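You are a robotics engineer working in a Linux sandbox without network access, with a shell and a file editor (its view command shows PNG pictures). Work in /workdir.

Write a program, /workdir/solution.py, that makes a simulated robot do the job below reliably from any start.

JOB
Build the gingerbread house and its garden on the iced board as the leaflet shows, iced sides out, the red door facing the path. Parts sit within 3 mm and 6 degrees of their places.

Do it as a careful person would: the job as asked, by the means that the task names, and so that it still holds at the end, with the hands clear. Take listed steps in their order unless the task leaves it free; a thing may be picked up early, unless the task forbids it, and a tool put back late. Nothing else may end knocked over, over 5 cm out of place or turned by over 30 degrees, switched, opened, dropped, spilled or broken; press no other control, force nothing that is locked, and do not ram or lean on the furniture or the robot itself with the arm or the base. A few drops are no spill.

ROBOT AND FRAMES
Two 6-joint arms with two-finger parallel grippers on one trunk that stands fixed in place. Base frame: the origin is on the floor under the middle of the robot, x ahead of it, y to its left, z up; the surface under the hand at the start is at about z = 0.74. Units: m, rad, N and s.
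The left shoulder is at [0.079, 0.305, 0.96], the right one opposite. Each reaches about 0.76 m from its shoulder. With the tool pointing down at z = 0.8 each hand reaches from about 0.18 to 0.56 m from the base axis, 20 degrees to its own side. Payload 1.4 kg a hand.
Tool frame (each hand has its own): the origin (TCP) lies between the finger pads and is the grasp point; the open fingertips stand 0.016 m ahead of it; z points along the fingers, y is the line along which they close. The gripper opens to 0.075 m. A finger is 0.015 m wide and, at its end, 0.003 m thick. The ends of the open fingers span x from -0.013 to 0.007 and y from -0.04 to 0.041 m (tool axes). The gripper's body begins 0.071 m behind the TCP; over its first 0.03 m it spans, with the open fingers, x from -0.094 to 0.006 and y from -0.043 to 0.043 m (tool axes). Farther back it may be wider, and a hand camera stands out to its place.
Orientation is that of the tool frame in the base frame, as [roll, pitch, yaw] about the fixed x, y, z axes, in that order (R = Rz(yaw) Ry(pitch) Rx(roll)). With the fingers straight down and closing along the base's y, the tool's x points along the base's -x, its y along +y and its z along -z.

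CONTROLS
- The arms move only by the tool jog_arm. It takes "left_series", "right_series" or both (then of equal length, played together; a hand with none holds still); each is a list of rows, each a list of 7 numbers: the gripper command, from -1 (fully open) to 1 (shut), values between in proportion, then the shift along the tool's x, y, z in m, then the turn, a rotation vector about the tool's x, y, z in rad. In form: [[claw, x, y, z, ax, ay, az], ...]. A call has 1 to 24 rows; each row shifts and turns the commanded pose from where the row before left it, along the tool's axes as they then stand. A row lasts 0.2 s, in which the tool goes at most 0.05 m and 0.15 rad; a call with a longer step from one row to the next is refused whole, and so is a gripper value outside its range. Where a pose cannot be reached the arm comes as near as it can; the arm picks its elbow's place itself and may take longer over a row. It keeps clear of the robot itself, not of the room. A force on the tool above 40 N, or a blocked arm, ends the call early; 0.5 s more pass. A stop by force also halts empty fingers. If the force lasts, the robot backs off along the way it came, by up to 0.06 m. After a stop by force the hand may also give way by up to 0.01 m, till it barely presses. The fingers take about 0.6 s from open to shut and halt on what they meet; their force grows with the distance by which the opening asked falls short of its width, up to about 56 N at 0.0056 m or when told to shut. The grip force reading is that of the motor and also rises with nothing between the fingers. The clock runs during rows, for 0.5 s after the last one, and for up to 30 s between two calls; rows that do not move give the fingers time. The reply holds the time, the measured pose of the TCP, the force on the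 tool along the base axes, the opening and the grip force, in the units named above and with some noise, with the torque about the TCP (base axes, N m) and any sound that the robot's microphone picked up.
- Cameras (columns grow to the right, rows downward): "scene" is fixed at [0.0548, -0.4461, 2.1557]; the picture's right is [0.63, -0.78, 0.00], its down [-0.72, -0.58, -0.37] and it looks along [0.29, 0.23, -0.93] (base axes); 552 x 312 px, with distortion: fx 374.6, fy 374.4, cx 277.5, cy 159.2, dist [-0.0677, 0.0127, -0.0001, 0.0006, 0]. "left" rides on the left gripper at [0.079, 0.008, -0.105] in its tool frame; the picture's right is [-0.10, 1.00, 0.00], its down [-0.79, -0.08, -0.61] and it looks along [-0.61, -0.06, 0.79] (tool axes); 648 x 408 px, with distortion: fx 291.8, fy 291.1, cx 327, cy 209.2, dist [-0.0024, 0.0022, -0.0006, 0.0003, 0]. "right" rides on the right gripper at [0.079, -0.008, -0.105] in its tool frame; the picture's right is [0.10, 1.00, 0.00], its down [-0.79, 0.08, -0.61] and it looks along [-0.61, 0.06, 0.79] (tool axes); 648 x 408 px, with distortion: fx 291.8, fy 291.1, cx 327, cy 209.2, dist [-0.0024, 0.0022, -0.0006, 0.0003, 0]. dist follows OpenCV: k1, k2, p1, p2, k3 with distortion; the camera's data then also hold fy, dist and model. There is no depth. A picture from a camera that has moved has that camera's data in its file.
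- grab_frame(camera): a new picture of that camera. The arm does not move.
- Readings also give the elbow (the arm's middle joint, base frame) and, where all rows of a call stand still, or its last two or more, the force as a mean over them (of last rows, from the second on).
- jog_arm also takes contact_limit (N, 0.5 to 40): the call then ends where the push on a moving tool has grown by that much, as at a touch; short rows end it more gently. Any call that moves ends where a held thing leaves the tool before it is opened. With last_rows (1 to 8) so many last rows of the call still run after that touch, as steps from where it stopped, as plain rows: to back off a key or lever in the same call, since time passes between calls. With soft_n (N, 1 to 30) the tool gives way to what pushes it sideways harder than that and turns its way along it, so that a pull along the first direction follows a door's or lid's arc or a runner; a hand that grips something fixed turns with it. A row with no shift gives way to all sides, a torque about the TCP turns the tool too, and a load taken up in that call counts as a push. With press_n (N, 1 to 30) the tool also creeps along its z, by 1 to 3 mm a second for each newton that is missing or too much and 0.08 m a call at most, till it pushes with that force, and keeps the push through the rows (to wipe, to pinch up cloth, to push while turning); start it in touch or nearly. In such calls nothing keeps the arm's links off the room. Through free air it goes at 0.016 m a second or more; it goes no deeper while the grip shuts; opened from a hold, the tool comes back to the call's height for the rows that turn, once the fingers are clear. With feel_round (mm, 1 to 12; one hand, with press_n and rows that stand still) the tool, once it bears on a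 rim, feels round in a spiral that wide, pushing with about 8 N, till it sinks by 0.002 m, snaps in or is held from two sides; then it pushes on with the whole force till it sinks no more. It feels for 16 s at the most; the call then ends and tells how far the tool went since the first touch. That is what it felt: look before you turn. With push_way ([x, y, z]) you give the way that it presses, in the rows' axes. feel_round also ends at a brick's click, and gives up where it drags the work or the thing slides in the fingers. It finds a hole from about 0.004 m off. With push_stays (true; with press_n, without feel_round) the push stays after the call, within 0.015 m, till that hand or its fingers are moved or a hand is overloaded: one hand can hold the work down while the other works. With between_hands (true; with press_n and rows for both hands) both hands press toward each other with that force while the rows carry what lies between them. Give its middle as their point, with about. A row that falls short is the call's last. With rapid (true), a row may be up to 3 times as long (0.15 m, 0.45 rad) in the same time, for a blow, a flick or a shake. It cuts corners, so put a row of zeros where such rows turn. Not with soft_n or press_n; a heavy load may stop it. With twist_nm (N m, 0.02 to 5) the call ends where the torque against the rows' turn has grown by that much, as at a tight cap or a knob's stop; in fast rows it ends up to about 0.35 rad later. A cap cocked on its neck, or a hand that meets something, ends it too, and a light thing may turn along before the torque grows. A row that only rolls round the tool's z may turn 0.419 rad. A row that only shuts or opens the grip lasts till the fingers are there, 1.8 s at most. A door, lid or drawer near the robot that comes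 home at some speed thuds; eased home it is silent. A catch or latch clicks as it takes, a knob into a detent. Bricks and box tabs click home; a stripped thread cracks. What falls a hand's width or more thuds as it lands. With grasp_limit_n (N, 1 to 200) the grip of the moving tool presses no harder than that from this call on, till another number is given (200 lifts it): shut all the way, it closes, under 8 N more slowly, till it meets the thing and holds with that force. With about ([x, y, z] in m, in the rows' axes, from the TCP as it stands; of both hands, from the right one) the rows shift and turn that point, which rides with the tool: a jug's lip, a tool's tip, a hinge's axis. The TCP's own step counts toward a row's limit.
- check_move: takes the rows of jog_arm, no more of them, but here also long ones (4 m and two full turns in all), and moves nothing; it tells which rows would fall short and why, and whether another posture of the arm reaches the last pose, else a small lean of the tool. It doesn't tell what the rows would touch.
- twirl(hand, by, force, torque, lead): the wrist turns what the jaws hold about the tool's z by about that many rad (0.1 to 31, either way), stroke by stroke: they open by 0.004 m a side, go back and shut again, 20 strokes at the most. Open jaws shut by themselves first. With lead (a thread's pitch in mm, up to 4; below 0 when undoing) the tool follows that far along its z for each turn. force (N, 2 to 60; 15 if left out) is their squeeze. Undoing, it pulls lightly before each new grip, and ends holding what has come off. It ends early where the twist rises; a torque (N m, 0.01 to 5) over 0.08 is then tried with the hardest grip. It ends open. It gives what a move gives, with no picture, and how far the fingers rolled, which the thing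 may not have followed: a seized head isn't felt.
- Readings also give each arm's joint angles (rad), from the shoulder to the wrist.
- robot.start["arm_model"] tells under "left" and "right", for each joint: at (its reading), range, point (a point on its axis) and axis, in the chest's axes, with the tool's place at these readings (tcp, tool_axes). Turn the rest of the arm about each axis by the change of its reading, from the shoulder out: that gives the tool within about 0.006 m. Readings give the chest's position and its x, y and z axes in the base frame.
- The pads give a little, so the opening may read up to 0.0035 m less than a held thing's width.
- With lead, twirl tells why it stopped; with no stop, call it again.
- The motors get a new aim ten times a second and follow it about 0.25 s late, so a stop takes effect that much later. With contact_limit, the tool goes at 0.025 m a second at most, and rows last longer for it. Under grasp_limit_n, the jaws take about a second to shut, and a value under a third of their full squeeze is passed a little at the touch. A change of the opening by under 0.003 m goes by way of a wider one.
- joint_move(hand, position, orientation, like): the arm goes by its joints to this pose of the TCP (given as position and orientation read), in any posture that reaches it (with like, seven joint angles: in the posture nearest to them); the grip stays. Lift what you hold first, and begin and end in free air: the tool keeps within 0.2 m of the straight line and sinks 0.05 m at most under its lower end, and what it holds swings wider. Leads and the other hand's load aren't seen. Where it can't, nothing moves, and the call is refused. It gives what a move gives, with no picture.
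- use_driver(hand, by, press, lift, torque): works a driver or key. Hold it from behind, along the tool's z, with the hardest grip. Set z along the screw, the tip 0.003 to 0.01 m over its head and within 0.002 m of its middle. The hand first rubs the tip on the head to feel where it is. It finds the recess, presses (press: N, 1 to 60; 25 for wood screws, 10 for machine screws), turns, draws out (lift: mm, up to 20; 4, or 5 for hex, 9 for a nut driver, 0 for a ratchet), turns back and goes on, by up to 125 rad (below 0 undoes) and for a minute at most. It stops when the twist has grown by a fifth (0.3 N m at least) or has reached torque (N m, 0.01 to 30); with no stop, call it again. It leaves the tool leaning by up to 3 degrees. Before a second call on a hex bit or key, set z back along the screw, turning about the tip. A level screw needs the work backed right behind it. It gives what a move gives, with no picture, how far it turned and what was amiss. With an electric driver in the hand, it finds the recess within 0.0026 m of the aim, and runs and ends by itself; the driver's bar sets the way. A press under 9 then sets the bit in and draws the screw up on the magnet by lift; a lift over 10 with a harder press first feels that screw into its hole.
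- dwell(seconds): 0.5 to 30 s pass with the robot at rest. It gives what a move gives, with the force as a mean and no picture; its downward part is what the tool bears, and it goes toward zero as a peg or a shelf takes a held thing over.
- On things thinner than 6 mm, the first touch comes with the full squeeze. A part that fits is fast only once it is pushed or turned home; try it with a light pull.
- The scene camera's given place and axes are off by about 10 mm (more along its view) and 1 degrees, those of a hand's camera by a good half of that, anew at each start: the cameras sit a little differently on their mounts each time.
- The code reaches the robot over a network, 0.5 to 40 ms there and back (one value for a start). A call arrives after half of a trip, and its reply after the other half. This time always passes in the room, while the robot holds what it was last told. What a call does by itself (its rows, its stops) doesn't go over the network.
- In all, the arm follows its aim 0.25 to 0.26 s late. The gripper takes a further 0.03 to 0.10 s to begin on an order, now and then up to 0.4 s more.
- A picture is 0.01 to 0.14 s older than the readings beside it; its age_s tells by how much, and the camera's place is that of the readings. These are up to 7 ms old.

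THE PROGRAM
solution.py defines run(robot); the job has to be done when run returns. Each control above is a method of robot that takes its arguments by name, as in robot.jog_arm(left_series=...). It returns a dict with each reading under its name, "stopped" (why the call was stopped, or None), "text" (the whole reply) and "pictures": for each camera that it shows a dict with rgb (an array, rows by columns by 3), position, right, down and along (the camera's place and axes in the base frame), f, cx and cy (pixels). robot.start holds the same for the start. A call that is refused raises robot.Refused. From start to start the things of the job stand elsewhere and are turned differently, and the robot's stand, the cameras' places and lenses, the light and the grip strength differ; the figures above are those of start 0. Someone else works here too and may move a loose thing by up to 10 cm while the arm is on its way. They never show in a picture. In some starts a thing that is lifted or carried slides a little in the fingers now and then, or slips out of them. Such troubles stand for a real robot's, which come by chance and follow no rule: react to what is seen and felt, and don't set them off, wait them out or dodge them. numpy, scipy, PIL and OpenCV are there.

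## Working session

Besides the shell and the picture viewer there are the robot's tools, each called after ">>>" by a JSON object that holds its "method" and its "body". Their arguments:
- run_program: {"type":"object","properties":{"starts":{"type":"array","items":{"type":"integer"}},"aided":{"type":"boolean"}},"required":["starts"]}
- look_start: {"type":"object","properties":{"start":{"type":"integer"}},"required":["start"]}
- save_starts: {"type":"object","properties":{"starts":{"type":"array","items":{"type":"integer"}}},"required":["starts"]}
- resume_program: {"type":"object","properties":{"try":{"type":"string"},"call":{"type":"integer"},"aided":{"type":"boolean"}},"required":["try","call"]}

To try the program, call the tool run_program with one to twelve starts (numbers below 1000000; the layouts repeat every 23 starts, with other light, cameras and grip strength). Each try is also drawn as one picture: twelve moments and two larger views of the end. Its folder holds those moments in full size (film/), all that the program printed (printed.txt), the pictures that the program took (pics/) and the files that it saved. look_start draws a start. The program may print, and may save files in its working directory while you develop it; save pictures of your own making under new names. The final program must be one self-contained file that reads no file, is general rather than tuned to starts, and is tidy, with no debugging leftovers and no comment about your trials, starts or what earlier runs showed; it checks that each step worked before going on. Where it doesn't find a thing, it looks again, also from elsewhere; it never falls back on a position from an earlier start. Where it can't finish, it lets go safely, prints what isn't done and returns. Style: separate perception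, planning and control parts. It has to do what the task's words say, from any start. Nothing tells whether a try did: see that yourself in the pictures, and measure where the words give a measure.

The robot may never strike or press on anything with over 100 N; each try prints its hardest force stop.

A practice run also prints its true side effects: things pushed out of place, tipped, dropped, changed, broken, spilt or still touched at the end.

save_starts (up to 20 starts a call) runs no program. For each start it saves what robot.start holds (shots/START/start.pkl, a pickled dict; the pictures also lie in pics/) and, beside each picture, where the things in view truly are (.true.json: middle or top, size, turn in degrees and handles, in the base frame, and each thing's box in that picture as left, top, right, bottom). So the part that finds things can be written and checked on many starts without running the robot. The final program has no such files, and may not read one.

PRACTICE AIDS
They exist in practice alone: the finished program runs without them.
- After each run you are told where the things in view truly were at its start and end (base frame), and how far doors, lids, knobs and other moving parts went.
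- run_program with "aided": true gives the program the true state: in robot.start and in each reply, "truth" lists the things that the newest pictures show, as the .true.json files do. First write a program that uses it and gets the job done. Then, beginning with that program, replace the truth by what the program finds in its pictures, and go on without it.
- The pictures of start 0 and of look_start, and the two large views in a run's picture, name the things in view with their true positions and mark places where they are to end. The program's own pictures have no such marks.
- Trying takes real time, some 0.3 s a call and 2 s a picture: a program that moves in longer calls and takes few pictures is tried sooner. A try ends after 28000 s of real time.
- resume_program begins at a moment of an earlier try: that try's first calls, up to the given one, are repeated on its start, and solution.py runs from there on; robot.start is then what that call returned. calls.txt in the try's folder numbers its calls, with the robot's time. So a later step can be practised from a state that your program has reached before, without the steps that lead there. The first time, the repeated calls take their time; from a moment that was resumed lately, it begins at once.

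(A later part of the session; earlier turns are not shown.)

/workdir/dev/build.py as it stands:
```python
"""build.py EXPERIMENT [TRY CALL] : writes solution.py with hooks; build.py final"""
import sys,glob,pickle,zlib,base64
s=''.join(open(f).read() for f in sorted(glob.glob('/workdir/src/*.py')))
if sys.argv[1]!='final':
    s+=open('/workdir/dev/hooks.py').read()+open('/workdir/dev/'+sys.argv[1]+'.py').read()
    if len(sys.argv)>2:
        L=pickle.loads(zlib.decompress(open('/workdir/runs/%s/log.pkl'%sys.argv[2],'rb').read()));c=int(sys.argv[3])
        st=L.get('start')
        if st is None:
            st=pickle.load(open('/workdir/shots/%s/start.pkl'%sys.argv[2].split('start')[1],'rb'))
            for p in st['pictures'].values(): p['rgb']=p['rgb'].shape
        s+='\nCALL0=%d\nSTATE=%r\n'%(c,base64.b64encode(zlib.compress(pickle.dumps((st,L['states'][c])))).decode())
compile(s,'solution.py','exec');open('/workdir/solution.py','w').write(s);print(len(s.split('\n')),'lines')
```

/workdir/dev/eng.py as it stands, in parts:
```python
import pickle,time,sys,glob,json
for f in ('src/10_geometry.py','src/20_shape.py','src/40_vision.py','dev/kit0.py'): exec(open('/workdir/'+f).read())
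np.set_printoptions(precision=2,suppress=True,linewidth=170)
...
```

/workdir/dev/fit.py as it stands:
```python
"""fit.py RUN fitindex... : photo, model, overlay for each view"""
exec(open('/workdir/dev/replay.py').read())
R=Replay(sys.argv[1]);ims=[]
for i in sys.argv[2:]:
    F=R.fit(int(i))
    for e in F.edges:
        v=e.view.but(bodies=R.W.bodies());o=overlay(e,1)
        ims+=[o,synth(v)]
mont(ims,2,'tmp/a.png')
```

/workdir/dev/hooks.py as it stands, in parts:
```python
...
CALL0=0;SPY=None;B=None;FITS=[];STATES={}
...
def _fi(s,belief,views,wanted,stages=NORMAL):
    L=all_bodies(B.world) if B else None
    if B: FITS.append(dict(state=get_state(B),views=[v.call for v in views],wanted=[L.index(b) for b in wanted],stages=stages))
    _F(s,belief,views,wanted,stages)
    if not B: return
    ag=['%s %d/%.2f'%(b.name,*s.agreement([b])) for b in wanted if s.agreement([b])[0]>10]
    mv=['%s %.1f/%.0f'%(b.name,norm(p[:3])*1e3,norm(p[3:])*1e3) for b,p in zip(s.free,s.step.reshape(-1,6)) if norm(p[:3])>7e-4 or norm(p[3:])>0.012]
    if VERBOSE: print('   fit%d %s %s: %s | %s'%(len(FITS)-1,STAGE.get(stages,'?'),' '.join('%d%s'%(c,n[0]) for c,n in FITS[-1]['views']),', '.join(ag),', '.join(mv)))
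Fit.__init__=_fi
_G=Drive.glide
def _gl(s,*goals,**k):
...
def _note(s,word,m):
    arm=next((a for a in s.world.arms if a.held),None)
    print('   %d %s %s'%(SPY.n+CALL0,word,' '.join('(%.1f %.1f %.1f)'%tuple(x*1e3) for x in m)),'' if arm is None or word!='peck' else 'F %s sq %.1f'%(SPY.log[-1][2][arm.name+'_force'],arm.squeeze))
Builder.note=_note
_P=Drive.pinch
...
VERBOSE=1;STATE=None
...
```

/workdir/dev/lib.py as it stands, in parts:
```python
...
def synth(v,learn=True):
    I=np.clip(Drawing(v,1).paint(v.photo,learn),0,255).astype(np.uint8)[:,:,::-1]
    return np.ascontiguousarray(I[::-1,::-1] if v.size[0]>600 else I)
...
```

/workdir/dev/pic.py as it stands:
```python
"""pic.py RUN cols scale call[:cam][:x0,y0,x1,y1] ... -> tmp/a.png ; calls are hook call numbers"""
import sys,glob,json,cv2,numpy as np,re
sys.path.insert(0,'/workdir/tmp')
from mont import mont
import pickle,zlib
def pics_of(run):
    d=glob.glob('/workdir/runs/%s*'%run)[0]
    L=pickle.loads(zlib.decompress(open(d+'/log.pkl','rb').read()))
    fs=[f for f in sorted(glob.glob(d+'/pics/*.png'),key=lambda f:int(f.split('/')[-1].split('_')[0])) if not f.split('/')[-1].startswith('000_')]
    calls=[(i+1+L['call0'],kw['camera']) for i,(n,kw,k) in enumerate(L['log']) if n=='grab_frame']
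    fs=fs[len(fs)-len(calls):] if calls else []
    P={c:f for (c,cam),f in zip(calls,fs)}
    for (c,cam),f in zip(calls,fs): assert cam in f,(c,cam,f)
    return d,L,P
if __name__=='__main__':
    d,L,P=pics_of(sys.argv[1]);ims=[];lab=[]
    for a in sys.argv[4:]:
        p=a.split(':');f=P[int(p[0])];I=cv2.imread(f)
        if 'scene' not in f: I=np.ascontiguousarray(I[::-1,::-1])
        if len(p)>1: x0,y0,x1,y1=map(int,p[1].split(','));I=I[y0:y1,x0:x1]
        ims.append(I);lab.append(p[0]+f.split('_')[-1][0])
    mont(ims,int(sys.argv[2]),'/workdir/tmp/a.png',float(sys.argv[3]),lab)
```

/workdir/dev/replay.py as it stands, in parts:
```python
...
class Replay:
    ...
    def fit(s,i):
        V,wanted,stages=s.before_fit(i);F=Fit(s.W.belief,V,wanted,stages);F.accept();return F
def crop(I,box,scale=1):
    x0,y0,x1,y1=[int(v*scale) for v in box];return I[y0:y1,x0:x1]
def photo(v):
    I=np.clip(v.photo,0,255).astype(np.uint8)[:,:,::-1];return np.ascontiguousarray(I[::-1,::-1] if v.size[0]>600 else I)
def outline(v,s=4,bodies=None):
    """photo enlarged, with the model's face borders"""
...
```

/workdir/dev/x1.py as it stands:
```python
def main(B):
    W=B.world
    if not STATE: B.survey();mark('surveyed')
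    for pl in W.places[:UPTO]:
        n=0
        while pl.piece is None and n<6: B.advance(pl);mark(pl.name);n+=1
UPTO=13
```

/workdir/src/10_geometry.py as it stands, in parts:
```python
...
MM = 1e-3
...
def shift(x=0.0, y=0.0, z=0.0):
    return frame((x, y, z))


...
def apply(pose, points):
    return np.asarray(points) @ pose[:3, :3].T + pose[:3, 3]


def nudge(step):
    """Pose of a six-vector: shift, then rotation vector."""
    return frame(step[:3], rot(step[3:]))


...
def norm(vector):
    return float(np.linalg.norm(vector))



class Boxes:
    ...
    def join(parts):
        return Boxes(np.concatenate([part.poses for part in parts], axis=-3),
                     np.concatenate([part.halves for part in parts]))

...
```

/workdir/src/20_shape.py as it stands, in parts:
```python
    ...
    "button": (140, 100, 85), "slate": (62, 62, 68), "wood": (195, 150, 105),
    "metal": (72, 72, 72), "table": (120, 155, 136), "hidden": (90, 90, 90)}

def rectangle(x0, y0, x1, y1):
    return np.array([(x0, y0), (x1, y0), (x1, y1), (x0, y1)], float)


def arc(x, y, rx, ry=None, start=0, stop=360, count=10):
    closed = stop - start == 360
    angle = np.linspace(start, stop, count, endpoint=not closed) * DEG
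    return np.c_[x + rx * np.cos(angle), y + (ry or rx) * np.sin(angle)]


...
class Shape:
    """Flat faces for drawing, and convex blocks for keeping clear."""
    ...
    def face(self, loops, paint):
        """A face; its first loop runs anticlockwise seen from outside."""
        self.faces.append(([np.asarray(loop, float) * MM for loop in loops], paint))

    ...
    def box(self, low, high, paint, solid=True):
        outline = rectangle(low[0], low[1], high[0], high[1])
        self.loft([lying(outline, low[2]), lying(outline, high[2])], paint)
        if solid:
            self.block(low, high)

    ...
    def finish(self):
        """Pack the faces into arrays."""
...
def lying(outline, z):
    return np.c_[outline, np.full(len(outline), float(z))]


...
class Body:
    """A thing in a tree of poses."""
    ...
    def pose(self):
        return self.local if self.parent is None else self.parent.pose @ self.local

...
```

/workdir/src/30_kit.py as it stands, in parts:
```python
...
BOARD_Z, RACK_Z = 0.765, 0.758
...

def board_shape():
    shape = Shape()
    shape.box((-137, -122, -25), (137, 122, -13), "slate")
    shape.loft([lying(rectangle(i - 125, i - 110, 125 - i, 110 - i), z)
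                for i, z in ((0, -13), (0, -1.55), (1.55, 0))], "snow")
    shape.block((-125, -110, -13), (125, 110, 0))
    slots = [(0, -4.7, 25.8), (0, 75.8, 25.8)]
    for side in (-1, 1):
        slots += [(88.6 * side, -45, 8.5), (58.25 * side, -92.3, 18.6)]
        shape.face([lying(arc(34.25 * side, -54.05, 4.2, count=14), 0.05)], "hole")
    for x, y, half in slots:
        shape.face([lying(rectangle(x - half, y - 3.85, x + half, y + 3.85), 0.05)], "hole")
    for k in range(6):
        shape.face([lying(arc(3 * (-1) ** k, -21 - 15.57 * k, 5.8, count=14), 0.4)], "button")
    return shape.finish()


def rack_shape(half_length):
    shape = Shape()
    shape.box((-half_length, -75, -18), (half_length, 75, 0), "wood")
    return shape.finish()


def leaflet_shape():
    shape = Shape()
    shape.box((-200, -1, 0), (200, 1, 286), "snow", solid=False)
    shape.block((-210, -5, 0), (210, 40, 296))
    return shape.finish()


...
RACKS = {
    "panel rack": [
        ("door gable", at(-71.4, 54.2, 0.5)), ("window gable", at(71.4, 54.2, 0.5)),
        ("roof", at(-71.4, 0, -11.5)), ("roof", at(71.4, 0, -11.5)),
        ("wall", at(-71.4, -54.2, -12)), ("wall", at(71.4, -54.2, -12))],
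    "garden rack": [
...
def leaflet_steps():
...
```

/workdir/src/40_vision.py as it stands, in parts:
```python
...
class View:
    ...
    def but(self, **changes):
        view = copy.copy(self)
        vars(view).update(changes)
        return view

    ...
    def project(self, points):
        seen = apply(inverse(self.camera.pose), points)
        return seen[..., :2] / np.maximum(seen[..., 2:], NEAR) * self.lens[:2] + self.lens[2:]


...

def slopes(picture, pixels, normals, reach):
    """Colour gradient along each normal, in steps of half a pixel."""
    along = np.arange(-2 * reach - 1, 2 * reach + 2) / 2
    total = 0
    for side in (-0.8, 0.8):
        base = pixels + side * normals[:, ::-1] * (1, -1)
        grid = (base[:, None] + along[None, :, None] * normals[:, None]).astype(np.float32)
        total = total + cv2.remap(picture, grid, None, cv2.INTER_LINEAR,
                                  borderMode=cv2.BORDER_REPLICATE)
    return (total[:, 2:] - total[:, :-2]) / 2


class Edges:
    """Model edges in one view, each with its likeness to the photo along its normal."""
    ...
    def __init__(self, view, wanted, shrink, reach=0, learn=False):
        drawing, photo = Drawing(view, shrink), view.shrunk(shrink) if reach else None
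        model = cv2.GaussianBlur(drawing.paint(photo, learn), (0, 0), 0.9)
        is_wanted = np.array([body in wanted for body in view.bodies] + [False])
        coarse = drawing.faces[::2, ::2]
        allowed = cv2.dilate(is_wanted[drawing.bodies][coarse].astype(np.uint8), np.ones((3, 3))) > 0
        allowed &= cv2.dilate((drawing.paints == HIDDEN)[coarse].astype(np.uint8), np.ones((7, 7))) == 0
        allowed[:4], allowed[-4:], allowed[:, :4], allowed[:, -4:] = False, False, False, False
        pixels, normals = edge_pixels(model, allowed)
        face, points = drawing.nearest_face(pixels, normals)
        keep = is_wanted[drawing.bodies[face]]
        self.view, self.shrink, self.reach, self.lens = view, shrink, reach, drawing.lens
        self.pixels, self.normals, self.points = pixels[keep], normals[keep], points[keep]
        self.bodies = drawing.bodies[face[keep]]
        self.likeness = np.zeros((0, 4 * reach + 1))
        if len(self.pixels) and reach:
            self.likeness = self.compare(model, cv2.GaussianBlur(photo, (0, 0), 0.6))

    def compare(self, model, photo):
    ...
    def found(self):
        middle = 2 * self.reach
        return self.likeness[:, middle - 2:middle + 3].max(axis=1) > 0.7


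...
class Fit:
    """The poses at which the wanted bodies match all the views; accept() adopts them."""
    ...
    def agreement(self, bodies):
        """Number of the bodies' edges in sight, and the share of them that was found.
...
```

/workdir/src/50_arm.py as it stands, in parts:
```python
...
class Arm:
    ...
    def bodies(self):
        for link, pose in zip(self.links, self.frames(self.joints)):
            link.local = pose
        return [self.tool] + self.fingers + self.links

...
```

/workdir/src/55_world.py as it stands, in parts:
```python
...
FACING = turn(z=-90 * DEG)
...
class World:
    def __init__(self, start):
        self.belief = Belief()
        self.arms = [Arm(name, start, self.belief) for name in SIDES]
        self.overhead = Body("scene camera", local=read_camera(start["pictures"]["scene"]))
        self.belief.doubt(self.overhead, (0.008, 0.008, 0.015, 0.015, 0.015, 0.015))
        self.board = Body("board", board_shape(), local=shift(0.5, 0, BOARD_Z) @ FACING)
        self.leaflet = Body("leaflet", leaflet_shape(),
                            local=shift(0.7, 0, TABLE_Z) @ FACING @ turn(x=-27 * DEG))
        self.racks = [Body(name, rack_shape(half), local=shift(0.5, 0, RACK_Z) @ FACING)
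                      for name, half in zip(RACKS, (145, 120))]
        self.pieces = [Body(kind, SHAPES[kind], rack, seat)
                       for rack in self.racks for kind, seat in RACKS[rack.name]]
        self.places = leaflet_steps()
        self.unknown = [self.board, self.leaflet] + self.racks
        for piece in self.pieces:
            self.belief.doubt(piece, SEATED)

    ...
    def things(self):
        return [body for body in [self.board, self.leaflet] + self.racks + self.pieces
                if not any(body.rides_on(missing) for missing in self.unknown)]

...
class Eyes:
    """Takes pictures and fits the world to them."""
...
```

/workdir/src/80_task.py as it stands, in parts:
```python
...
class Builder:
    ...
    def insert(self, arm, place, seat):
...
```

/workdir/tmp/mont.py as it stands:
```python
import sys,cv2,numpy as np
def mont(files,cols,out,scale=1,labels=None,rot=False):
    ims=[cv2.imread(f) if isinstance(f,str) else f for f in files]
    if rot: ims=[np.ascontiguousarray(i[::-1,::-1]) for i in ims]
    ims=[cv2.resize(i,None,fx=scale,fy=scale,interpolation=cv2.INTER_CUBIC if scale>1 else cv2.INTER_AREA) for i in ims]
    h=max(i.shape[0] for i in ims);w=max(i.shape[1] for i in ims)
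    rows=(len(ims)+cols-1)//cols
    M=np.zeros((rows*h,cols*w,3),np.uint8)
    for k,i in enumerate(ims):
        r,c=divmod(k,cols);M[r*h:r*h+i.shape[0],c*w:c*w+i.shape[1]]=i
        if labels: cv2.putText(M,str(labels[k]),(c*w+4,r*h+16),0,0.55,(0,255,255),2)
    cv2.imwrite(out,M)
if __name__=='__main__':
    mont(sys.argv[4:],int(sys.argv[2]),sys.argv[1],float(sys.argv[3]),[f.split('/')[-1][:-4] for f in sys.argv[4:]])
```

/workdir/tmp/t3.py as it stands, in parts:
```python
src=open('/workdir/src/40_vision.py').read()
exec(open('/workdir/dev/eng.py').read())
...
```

View /workdir/tmp/a.png

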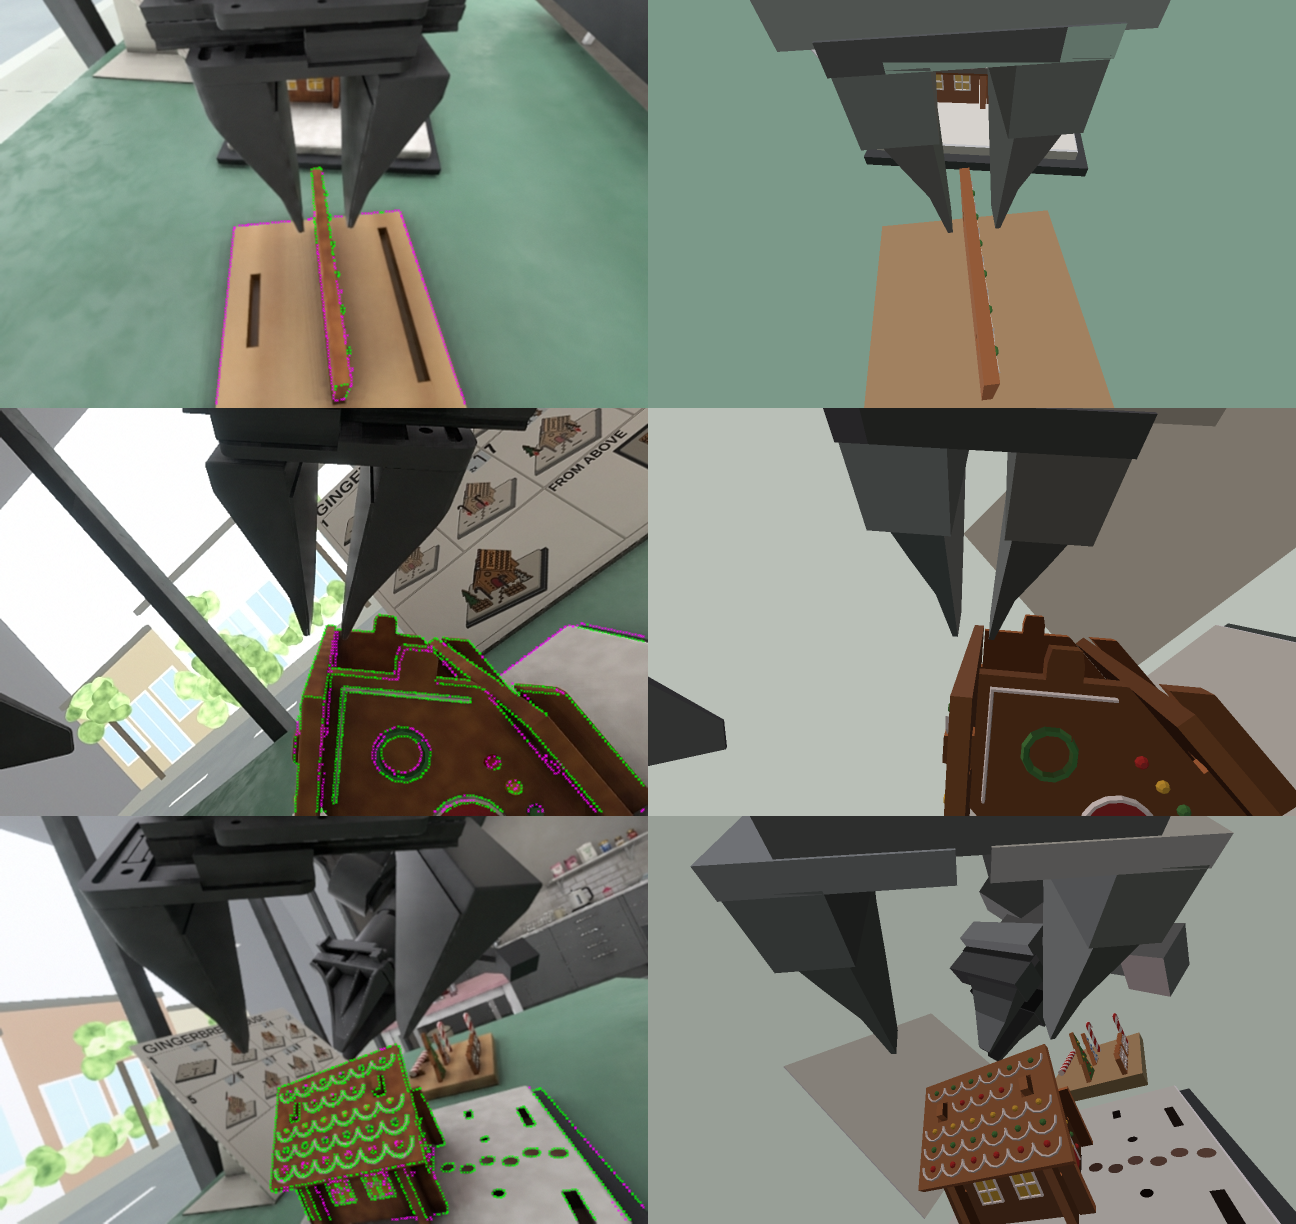

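```bash
cd /workdir; cat > tmp/r1.py <<'E'
exec(open('/workdir/dev/replay.py').read())
R=Replay('035');F=R.fit(23);v=F.views[0].but(bodies=R.W.bodies())
a=crop(outline(v,4),(200,195,480,408),4)
b=cv2.resize(crop(photo(v),(200,195,480,408)),None,fx=4,fy=4,interpolation=cv2.INTER_CUBIC)
mont([b],1,'tmp/a.png')
I=photo(v);print(I[300,218:234,::-1]);print(I[206:222,260,::-1]);S=synth(v);print(S[300,218:234,::-1])
E
python3 tmp/r1.py
```

```text
[[102 124 112]
 [101 123 111]
 [ 99 121 108]
 [ 98 120 107]
 [ 96 118 104]
 [ 97 120 106]
 [ 98 116 103]
 [104 112  97]
 [131 125 104]
 [167 146 118]
 [184 154 121]
 [191 158 121]
 [192 158 121]
 [193 160 123]
 [194 159 122]
 [192 157 120]]
[[127 158 140]
 [127 156 140]
 [128 157 141]
 [126 155 140]
 [125 154 138]
 [124 153 136]
 [123 151 134]
 [120 149 131]
 [120 149 132]
 [120 148 131]
 [122 150 133]
 [123 150 134]
 [124 150 135]
 [122 147 133]
 [120 144 131]
 [118 141 128]]
[[123 153 137]
 [123 153 137]
 [123 153 137]
 [123 153 137]
 [123 153 137]
 [123 153 137]
 [123 153 137]
 [123 153 137]
 [123 153 137]
 [161 129  96]
 [161 129  96]
 [161 129  96]
 [161 129  96]
 [161 129  96]
 [161 129  96]
 [161 129  96]]
```

View /workdir/tmp/a.png

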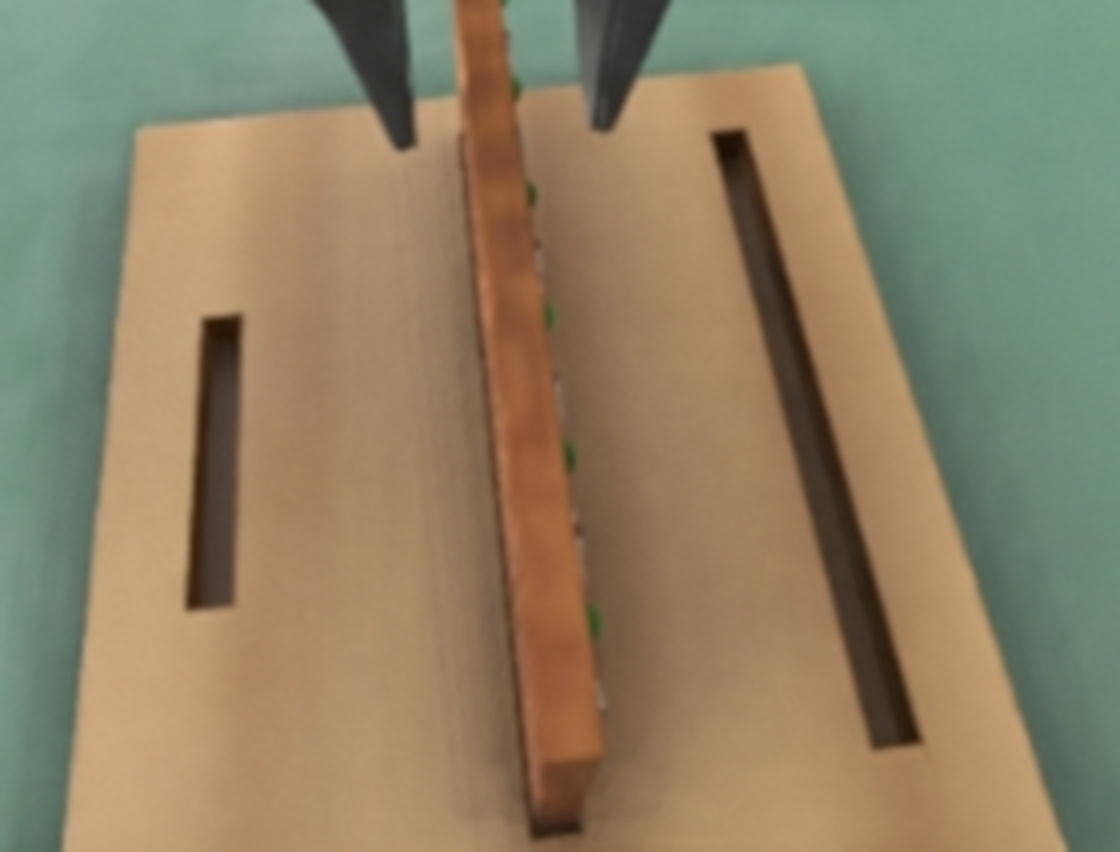

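```bash
cd /workdir; cat > tmp/r2.py <<'E'
exec(open('/workdir/dev/replay.py').read())
def top(v,body,hx,hy,z=0,s=4):
    x,y=np.meshgrid(np.arange(-hx*s,hx*s)/s,np.arange(hy*s,-hy*s,-1)/s)
    P=apply(body.pose,np.stack([x,y,0*x+z],-1)*MM)
    I=np.clip(cv2.remap(v.photo,v.project(P).astype(np.float32),None,cv2.INTER_CUBIC),0,255).astype(np.uint8)[:,:,::-1].copy()
    for g in range(-140,141,20):
        if abs(g)<hx: cv2.line(I,((g+hx)*s,0),((g+hx)*s,8),(255,255,255));cv2.putText(I,str(g),((g+hx)*s-10,20),0,.35,(255,255,255))
    def rect(x0,y0,x1,y1): cv2.rectangle(I,(int((x0+hx)*s),int((hy-y0)*s)),(int((x1+hx)*s),int((hy-y1)*s)),(255,255,0))
    for k,seat in RACKS[body.name]:
        h={'wall':56.5,'roof':62.6,'fence':18.6,'cane':4.2,'stick':60}.get(k,25.8 if 'gable' in k else 8.5);x,y=seat[:2,3]/MM
        rect(x-h,y-3.85,x+h,y+3.85)
    H=145 if 'panel' in body.name else 120;rect(-H,-75,H,75)
    return I
if __name__=='__main__':
    R=Replay('035');ims=[]
    for i in (23,):
        F=R.fit(i);ims.append(top(F.views[0],R.W.racks[0],155,85))
    R=Replay('008')
    for i,f in enumerate(R.L['fits']): print(i,f['views'],f['wanted'])
    mont(ims,1,'tmp/a.png')
E
python3 tmp/r2.py
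```

```text
Traceback (most recent call last):
  File "/workdir/tmp/r2.py", line 18, in <module>
    R=Replay('008')
  File "<string>", line 11, in __init__
KeyError: 'start'
```

View /workdir/tmp/a.png

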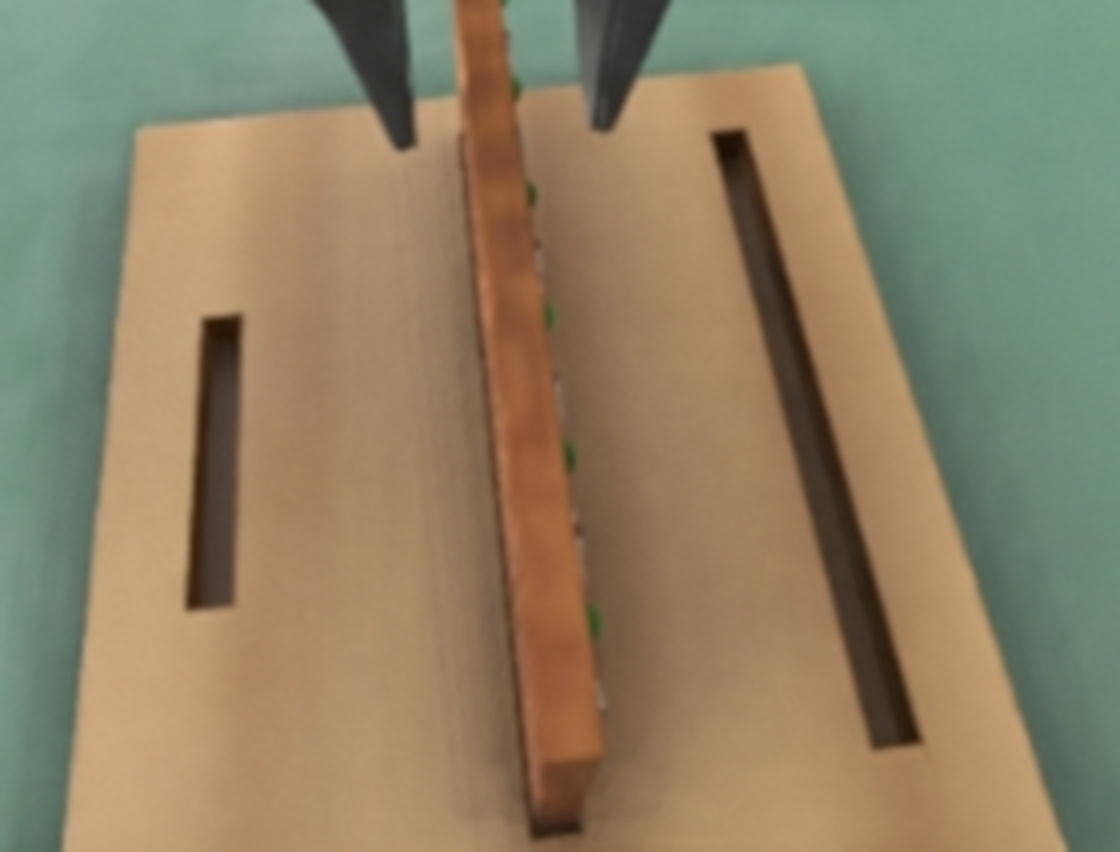

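```bash
cd /workdir; python3 - <<'E'
p='src/30_kit.py';s=open(p).read()
old=s[s.index("def rack_shape"):s.index("def leaflet_shape")]
s=s.replace(old,'''def rack_shape(name):
    shape, half_length = Shape(), 145 if name == "panel rack" else 120
    shape.box((-half_length, -75, -18), (half_length, 75, 0), "wood")
    for kind, seat in RACKS[name]:
        if kind != "stick":
            shape.face([lying(socket(kind, *seat[:2, 3] / MM), 0.05)], "slot")
    return shape.finish()


''')
s=s.replace('''    slots = [(0, -4.7, 25.8), (0, 75.8, 25.8)]
    for side in (-1, 1):
        slots += [(88.6 * side, -45, 8.5), (58.25 * side, -92.3, 18.6)]
        shape.face([lying(arc(34.25 * side, -54.05, 4.2, count=14), 0.05)], "hole")
    for x, y, half in slots:
        shape.face([lying(rectangle(x - half, y - 3.85, x + half, y + 3.85), 0.05)], "hole")
''','''    for place in leaflet_steps():
        if place.kind not in ("wall", "roof", "stick"):
            shape.face([lying(socket(place.kind, *place.pose[:2, 3] / MM), 0.05)], "hole")
''')
s=s.replace('''def board_shape():''','''def socket(kind, x, y):
    """Outline of the hole that a piece stands in."""
    if kind == "cane":
        return arc(x, y, 4.2, count=14)
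    half = {"gable": 25.8, "wall": 56.5, "roof": 62.6, "tree": 8.5, "fence": 18.6}[kind.split()[-1]]
    return rectangle(x - half, y - 3.85, x + half, y + 3.85)


def board_shape():''')
open(p,'w').write(s)
p='src/20_shape.py';s=open(p).read()
s=s.replace('''"metal": (72, 72, 72),''','''"slot": (70, 50, 35), "metal": (72, 72, 72),''')
open(p,'w').write(s)
p='src/55_world.py';s=open(p).read()
s=s.replace('''[Body(name, rack_shape(half), local=shift(0.5, 0, RACK_Z) @ FACING)
                      for name, half in zip(RACKS, (145, 120))]''','''[Body(name, rack_shape(name), local=shift(0.5, 0, RACK_Z) @ FACING) for name in RACKS]''')
open(p,'w').write(s)
E
cat > tmp/r3.py <<'E'
exec(open('/workdir/dev/replay.py').read())
_C=Edges.compare
def feat(I,lum,mode):
    if mode=='sqrt': J=np.sqrt(np.maximum(I,0)+10)*22
    elif mode=='log': J=np.log(np.maximum(I,0)+30)*130
    else: J=I
    m=J.mean(axis=2,keepdims=True)
    return (J-m+lum*m).astype(np.float32)/max(lum,0.5)
RS={r:Replay(r) for r in ('033','035')}
cases=[('033',i) for i in (1,2,4,7,8,10,11,14)]+[('035',i) for i in (1,4,6,9,12,14,17,19,21,22,23)]
for mode,lum in (('lin',1),('log',1),('log',.5),('log',.35),('sqrt',.5),('sqrt',.35)):
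    Edges.compare=lambda s,m,p:_C(s,feat(m,lum,mode),feat(p,lum,mode))
    st={};bad={};t=time.time()
    for r,i in cases:
        F=RS[r].fit(i);W=RS[r].W
        for b in W.bodies():
            n,a=F.agreement([b])
            if n>30: st.setdefault(b.name.split()[-1],[]).append(a)
        for v in F.views:
            cam=Body('c',local=v.camera.pose@nudge(np.array([.004,.003,0,0.01,-0.01,0.0])))
            e=Edges(v.but(camera=cam),W.things(),1,3,True)
            if len(e.pixels): bad.setdefault('off',[]).append(e.found().mean())
    print(mode,lum,' '.join('%s %.2f/%.2f'%(k,np.mean(v),np.min(v)) for k,v in sorted(st.items())),'off %.2f/%.2f'%(np.mean(bad['off']),np.max(bad['off'])),'%.0fs'%(time.time()-t),flush=True)
E
python3 tmp/r3.py
```

```text
lin 1 board 0.85/0.72 finger 0.73/0.33 gable 0.84/0.54 rack 0.58/0.46 roof 0.88/0.62 wall 0.81/0.65 off 0.37/0.81 7s
log 1 board 0.90/0.73 finger 0.75/0.40 gable 0.85/0.57 rack 0.56/0.44 roof 0.90/0.63 wall 0.85/0.60 off 0.39/0.82 7s
log 0.5 board 0.90/0.73 finger 0.75/0.41 gable 0.86/0.59 rack 0.66/0.46 roof 0.90/0.71 wall 0.84/0.58 off 0.38/0.82 9s
log 0.35 board 0.89/0.71 finger 0.75/0.37 gable 0.86/0.62 rack 0.75/0.47 roof 0.91/0.76 wall 0.83/0.57 off 0.38/0.81 10s
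sqrt 0.5 board 0.89/0.73 finger 0.75/0.38 gable 0.85/0.59 rack 0.67/0.45 roof 0.90/0.66 wall 0.84/0.58 off 0.38/0.82 10s
sqrt 0.35 board 0.88/0.71 finger 0.74/0.33 gable 0.84/0.61 rack 0.76/0.48 roof 0.91/0.70 wall 0.82/0.58 off 0.37/0.81 11s
```

```bash
cd /workdir; python3 - <<'E'
p='src/40_vision.py';s=open(p).read()
s=s.replace('''def slopes(picture''','''def unshaded(picture):
    """Shadows change brightness but not hue, so brightness is made to count less."""
    return cv2.transform(picture, 2 * np.eye(3) - 0.4)


def slopes(picture''')
s=s.replace("self.compare(model, cv2.GaussianBlur(photo, (0, 0), 0.6))","self.compare(unshaded(model), unshaded(cv2.GaussianBlur(photo, (0, 0), 0.6)))")
open(p,'w').write(s)
E
sed -i "s/^for mode,lum in .*/for mode,lum in (('lin',1),):/" tmp/r3.py; python3 tmp/r3.py; python3 dev/fit.py 035 23 6; python3 - <<'E'
import cv2
I=cv2.imread('/workdir/tmp/a.png');cv2.imwrite('/workdir/tmp/a.png',I[:816])
E
```

```text
lin 1 board 0.83/0.68 finger 0.73/0.33 gable 0.83/0.58 rack 0.72/0.47 roof 0.89/0.61 wall 0.79/0.63 off 0.36/0.79 11s
```

View /workdir/tmp/a.png

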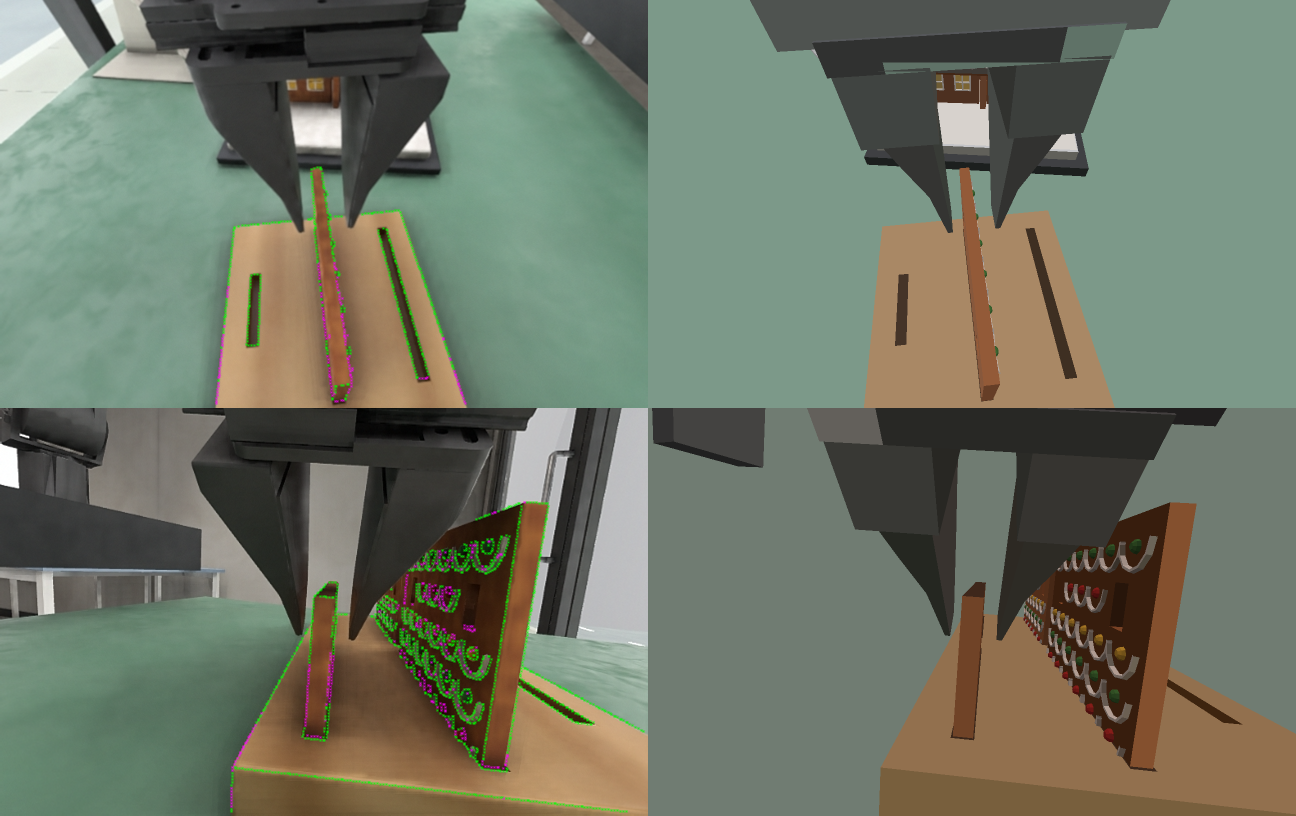

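```bash
cd /workdir; sed -i 's/return cv2.transform(picture, 2 \* np.eye(3) - 0.4)/return cv2.transform(np.log(np.maximum(picture, 0) + 30), 260 * (np.eye(3) - 0.2))/' src/40_vision.py; python3 tmp/r3.py; python3 - <<'E'
p='/workdir/dev/hooks.py';s=open(p).read()
s=s.replace("""    if VERBOSE: print('   fit%d""","""    LAST[0]=('   fit%d""")
s=s.replace("""Fit.__init__=_fi
""","""    if VERBOSE: print(LAST[0])
Fit.__init__=_fi
LAST=[''];_M=Eyes.match
def _ma(s,*a,**k):
    r=_M(s,*a,**k)
    if not r: print('   REJECTED' if VERBOSE else 'REJ'+LAST[0])
    return r
Eyes.match=_ma
""")
s=s.replace("""    print('   %d %s %s'%(SPY.n+CALL0,word,' '.join('(%.1f %.1f %.1f)'%tuple(x*1e3) for x in m)),'' if arm is None or word!='peck' else 'F %s sq %.1f'%(SPY.log[-1][2][arm.name+'_force'],arm.squeeze))
""","""    c=m.mean(axis=0)*1e3;d=(m[-1]-m[0])*500
    print(' %s%s(%.1f %.1f %.1f%s)'%(word[0] if word!='placed' else word,SPY.n+CALL0 if word!='hover' else '',*c,'' if norm(d)<.5 else ' ~%.1f'%norm(d)),end='\\n' if word=='placed' else '' if word!='peck' else 'F%.0f'%norm(SPY.log[-1][2][arm.name+'_force']))
""")
open(p,'w').write(s)
p='/workdir/dev/x1.py';s=open(p).read()
open(p,'w').write(s+'VERBOSE=0\n')
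E
python3 dev/build.py x1 035_start2 274
```

```text
lin 1 board 0.90/0.71 finger 0.75/0.37 gable 0.86/0.61 rack 0.72/0.45 roof 0.91/0.73 wall 0.84/0.56 off 0.38/0.81 10s
2142 lines
```

>>> {"method": "resume_program", "body": {"try": "035_start2", "call": 274, "aided": true}}

```text
start 2: the program ran to its end; ended at 554 s after 75 calls; force stops 0; side effects: none; picture: runs/036_start2/film.png
truly, at the start (base frame, m): gingerbread door gable middle [0.514, 0.335, 0.806], turned -79.0 degrees; gingerbread window gable middle [0.542, 0.195, 0.806], turned -79.0 degrees; gingerbread side wall middle [0.408, 0.313, 0.775], turned -79.0 degrees; gingerbread side wall middle [0.436, 0.174, 0.775], turned -79.0 degrees; gingerbread roof panel middle [0.461, 0.324, 0.79], turned -79.0 degrees; gingerbread roof panel middle [0.489, 0.185, 0.79], turned -79.0 degrees; peppermint stick middle [0.53, -0.442, 0.771], turned -8.0 degrees; tall gingerbread tree middle [0.49, -0.358, 0.791], turned -98.0 degrees; small gingerbread tree middle [0.481, -0.432, 0.781], turned -98.0 degrees; gingerbread fence middle [0.437, -0.349, 0.769], turned -98.0 degrees; gingerbread fence middle [0.427, -0.427, 0.769], turned -98.0 degrees; candy cane middle [0.418, -0.491, 0.784], turned -98.0 degrees; candy cane middle [0.47, -0.508, 0.784], turned -98.0 degrees; wall panel rack middle [0.475, 0.254, 0.749], turned -79.0 degrees; garden piece rack middle [0.478, -0.435, 0.755], turned -98.0 degrees
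truly, at the end (base frame, m): gingerbread door gable middle [0.5, -0.101, 0.815], turned -89.0 degrees; gingerbread window gable middle [0.58, -0.101, 0.815], turned 91.0 degrees; gingerbread side wall middle [0.539, -0.058, 0.795], turned -180.0 degrees; gingerbread side wall middle [0.54, -0.142, 0.795], turned 1.0 degrees; gingerbread roof panel middle [0.538, -0.031, 0.803], turned 180.0 degrees; gingerbread roof panel middle [0.54, -0.135, 0.845], turned 0.0 degrees; peppermint stick middle [0.54, -0.084, 0.865], turned -90.0 degrees; tall gingerbread tree middle [0.491, -0.358, 0.791], turned -98.0 degrees; small gingerbread tree middle [0.481, -0.432, 0.781], turned -98.0 degrees; gingerbread fence middle [0.437, -0.349, 0.769], turned -98.0 degrees; gingerbread fence middle [0.427, -0.427, 0.769], turned -98.0 degrees; candy cane middle [0.419, -0.491, 0.784], turned -98.0 degrees; candy cane middle [0.471, -0.508, 0.784], turned -98.0 degrees; iced house board middle [0.505, -0.1, 0.753], turned -90.0 degrees; gingerbread leaflet middle [0.784, -0.348, 0.873], turned -93.0 degrees; garden piece rack middle [0.478, -0.435, 0.755], turned -98.0 degrees
at 0,74 z[0.0, 0.0, -1.0] y[0.0, 1.0, 0.0] c0.3)', 'r(w7 at -63,39 z[1.0, 0.0, -0.3] y[0.0, 1.0, 0.0] c2.5)']
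   284 pinch left 6.7 -> 6.8 mm 5.5 N
   held off plan by [-0.3  0.1 -0.6  2.6  0.5 -0.8]
== call 285 t=455 real=25 right roof
 > hand_over: cost 6.7 ['l(w7 at 0,74 z[-0.0, -0.0, -1.0] y[-0.0, 1.0, -0.0] c0.0)', 'r(w7 at -63,39 z[1.0, 0.0, -0.3] y[0.0, 1.0, 0.0] c2.5)']
   304 pinch right 6.7 -> 6.8 mm 5.3 N
   held off plan by [ 0.5 -0.3 -0.2 -0.6  2.7 -1.1]
== call 306 t=489 real=84 right roof
 > insert: cost 1.1 ['r(w7 at -64,38 z[1.0, 0.0, -0.3] y[-0.0, 1.0, -0.0] c0.0)']
 h(14.3 -0.4 10.8 ~0.5) p315(2.6 0.2 1.3)F2 h(2.6 0.2 1.3) p316(0.9 1.3 0.6 ~0.5)F2 s318(0.4 1.2 1.1 ~0.6) placed322(0.7 0.1 -0.4)
== call 322 t=509 real=129 right roof
 > take: cost 5.8 ['r(w11 at -23,12 z[0.3, 0.0, -1.0] y[0.0, 1.0, 0.0] c1.1)']
   337 pinch right 10.8 -> 9.8 mm 56.2 N
   held off plan by [-0.7  2.1 -0.2 -3.5 -1.3  0.7]
== call 338 t=535 real=153 ridge
 > insert: cost 6.9 ['r(w11 at -22,12 z[0.3, 0.0, -1.0] y[-0.0, 1.0, 0.0] c0.0)']
 h(-0.7 -0.2 8.8) p345(-1.1 0.4 1.0)F3 s346(-1.2 0.6 0.8)REJ   fit14 F 349r: board 296/0.94, door gable 199/0.80, window gable 21/0.81, roof 780/0.09, roof 807/0.90, wall 34/0.85, wall 20/0.55, stick 254/0.08 | right hand 1.7/4
Traceback (most recent call last):
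  File "solution.py", line 2125, in run
    try: main(B)
         ~~~~^^^
  File "solution.py", line 2136, in main
    while pl.piece is None and n<6: B.advance(pl);mark(pl.name);n+=1
                                    ~~~~~~~~~^^^^
  File "solution.py", line 2030, in advance
    self.insert(holder, place, planner.leaves(holder, place, hold)[1][0])
    ~~~~~~~~~~~^^^^^^^^^^^^^^^^^^^^^^^^^^^^^^^^^^^^^^^^^^^^^^^^^^^^^^^^^^
  File "solution.py", line 2107, in g
    print(' > %s: cost %.1f %s'%(name,s.route.cost,[desc(*h) for h in s.route.holds]));r=f(s,*a)
                                                                                         ~^^^^^^
  File "solution.py", line 2003, in insert
    raise Stuck("the %s did not stay in its place" % place.name)
<run_path>.Stuck: the ridge did not stay in its place

== call 349 t=554 real=180 end; pictures 21
left flaws [ -1.7   1.7  -2.1   1.5 -17.4  -5.8   1.7  11.8   3.4 -13.2  18.   76.1   3.6  -0.2  -0.1  -0.3   2.    1.3] droop [-0.6 -2.2 -5.8  5.8 -1.6 -3.9]
right flaws [ -2.8  -0.6  -0.9  -4.5 -13.9  11.8   3.2   4.6   6.6 -19.9  52.4  47.3   3.4   1.2   0.6  -0.1   1.6   1.2] droop [  2.3 -10.   12.2  -9.5   1.    1.9]
```

```bash
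cd /workdir; python3 - <<'E'
import sys;sys.path.insert(0,'dev')
from pic import pics_of
d,L,P=pics_of('036');print({c:f.split('/')[-1] for c,f in P.items()})
for i,(n,kw,k) in enumerate(L['log']):
    c=i+1+L['call0']
    if c>=330 and n=='jog_arm': print(c,[ (a,len(v)) for a,v in kw.items()],k['right_position'],k['right_force'],k['right_grip_width'],k['right_finger_force'],[l for l in k['text'].split('\n') if 'heard' in l])
E
python3 dev/pic.py 036 2 1 341 346 349 322
```

```text
{278: '325_left.png', 281: '329_left.png', 290: '338_right.png', 295: '344_right.png', 296: '345_left.png', 299: '348_right.png', 300: '349_left.png', 310: '360_right.png', 311: '361_left.png', 313: '363_right.png', 314: '364_left.png', 317: '367_right.png', 318: '368_left.png', 321: '371_right.png', 322: '372_left.png', 327: '377_right.png', 331: '381_right.png', 342: '393_right.png', 344: '395_right.png', 346: '397_right.png', 349: '400_right.png'}
330 [('right_series', 6)] [0.5329, -0.4169, 0.7864] [-0.1, -0.5, 0.0] 0.0248 0.0 []
332 [('right_series', 3)] [0.5318, -0.4187, 0.7829] [-0.1, 0.7, 0.2] 0.0248 0.1 []
333 [('right_series', 3)] [0.5329, -0.4182, 0.7823] [1.5, 0.2, -0.5] 0.0248 0.1 []
334 [('right_series', 3)] [0.5333, -0.4172, 0.7825] [1.3, 0.4, -0.5] 0.0248 0.1 []
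335 [('right_series', 3)] [0.5332, -0.4161, 0.7829] [2.0, -0.8, -0.7] 0.0248 0.0 []
336 [('right_series', 1)] [0.5328, -0.4162, 0.7824] [3.3, -0.7, -0.1] 0.0105 3.0 []
337 [('right_series', 1)] [0.5328, -0.416, 0.7823] [1.2, -0.1, 0.1] 0.0098 56.2 []
338 [('right_series', 7)] [0.5356, -0.4169, 0.8077] [0.5, 0.0, -0.4] 0.0097 56.1 []
339 [('left_series', 24)] [0.5357, -0.4167, 0.8084] [1.4, -0.5, -0.6] 0.0097 56.5 []
340 [('right_series', 24)] [0.5114, -0.103, 0.9505] [-2.2, -1.8, -1.7] 0.0097 55.8 []
341 [('right_series', 6)] [0.5195, -0.1009, 0.9157] [1.7, 1.3, 0.4] 0.0097 56.5 []
343 [('right_series', 5)] [0.5152, -0.1036, 0.9027] [2.6, 0.5, 0.2] 0.0097 56.5 []
345 [('right_series', 6)] [0.5158, -0.1033, 0.8947] [3.2, 0.7, 1.0] 0.0097 56.5 []
347 [('right_series', 1)] [0.5165, -0.1025, 0.8946] [2.6, 0.9, 0.9] 0.0177 0.3 []
348 [('right_series', 6)] [0.5074, -0.0995, 0.9369] [0.6, -0.3, -0.9] 0.0174 0.0 []Traceback (most recent call last):
  File "/workdir/dev/pic.py", line 18, in <module>
    p=a.split(':');f=P[int(p[0])];I=cv2.imread(f)
                     ~^^^^^^^^^^^
KeyError: 341
```

View /workdir/tmp/a.png

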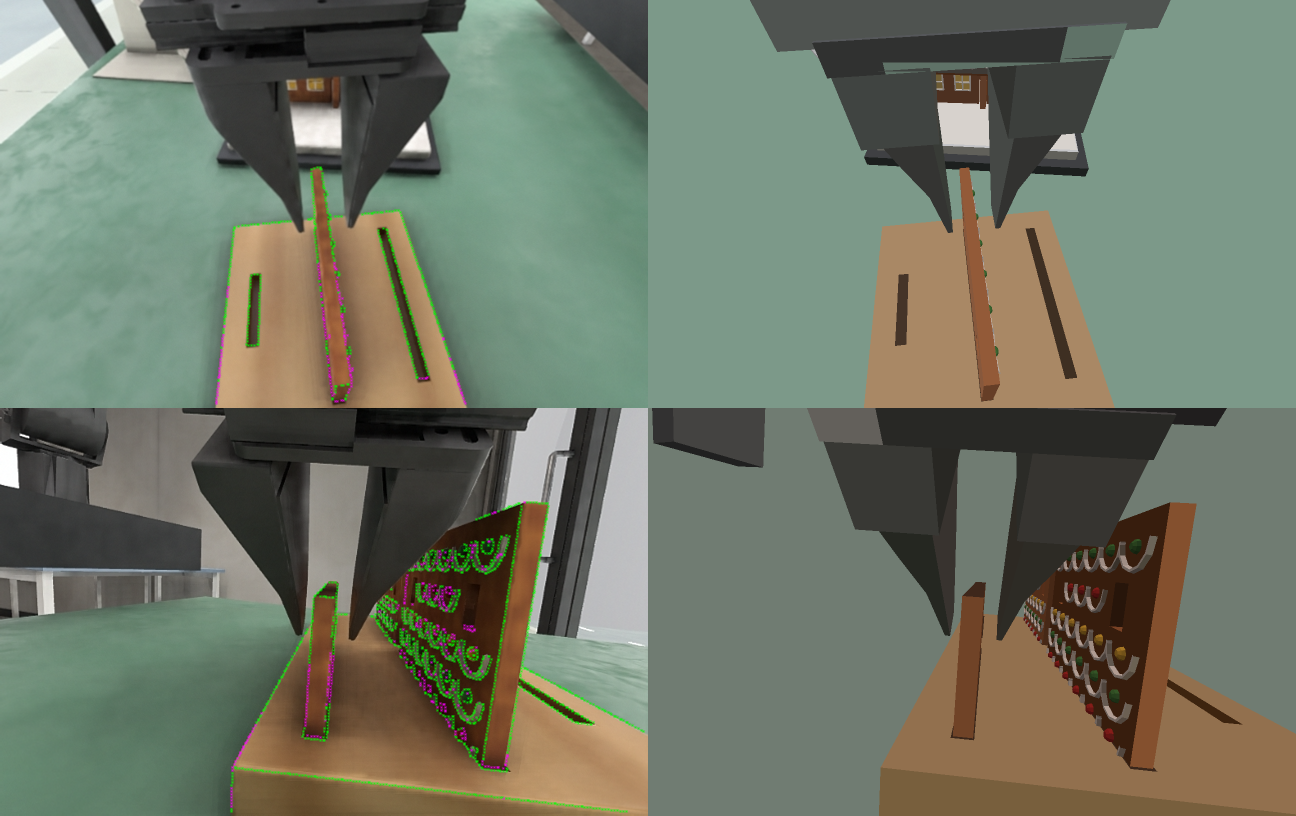

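```bash
cd /workdir; sed -i '1a import os\nif os.path.exists("/workdir/tmp/a.png"): os.remove("/workdir/tmp/a.png")' dev/pic.py dev/lib.py; python3 dev/pic.py 036 2 1 331 344 346 349
```

```text
(no output)
```

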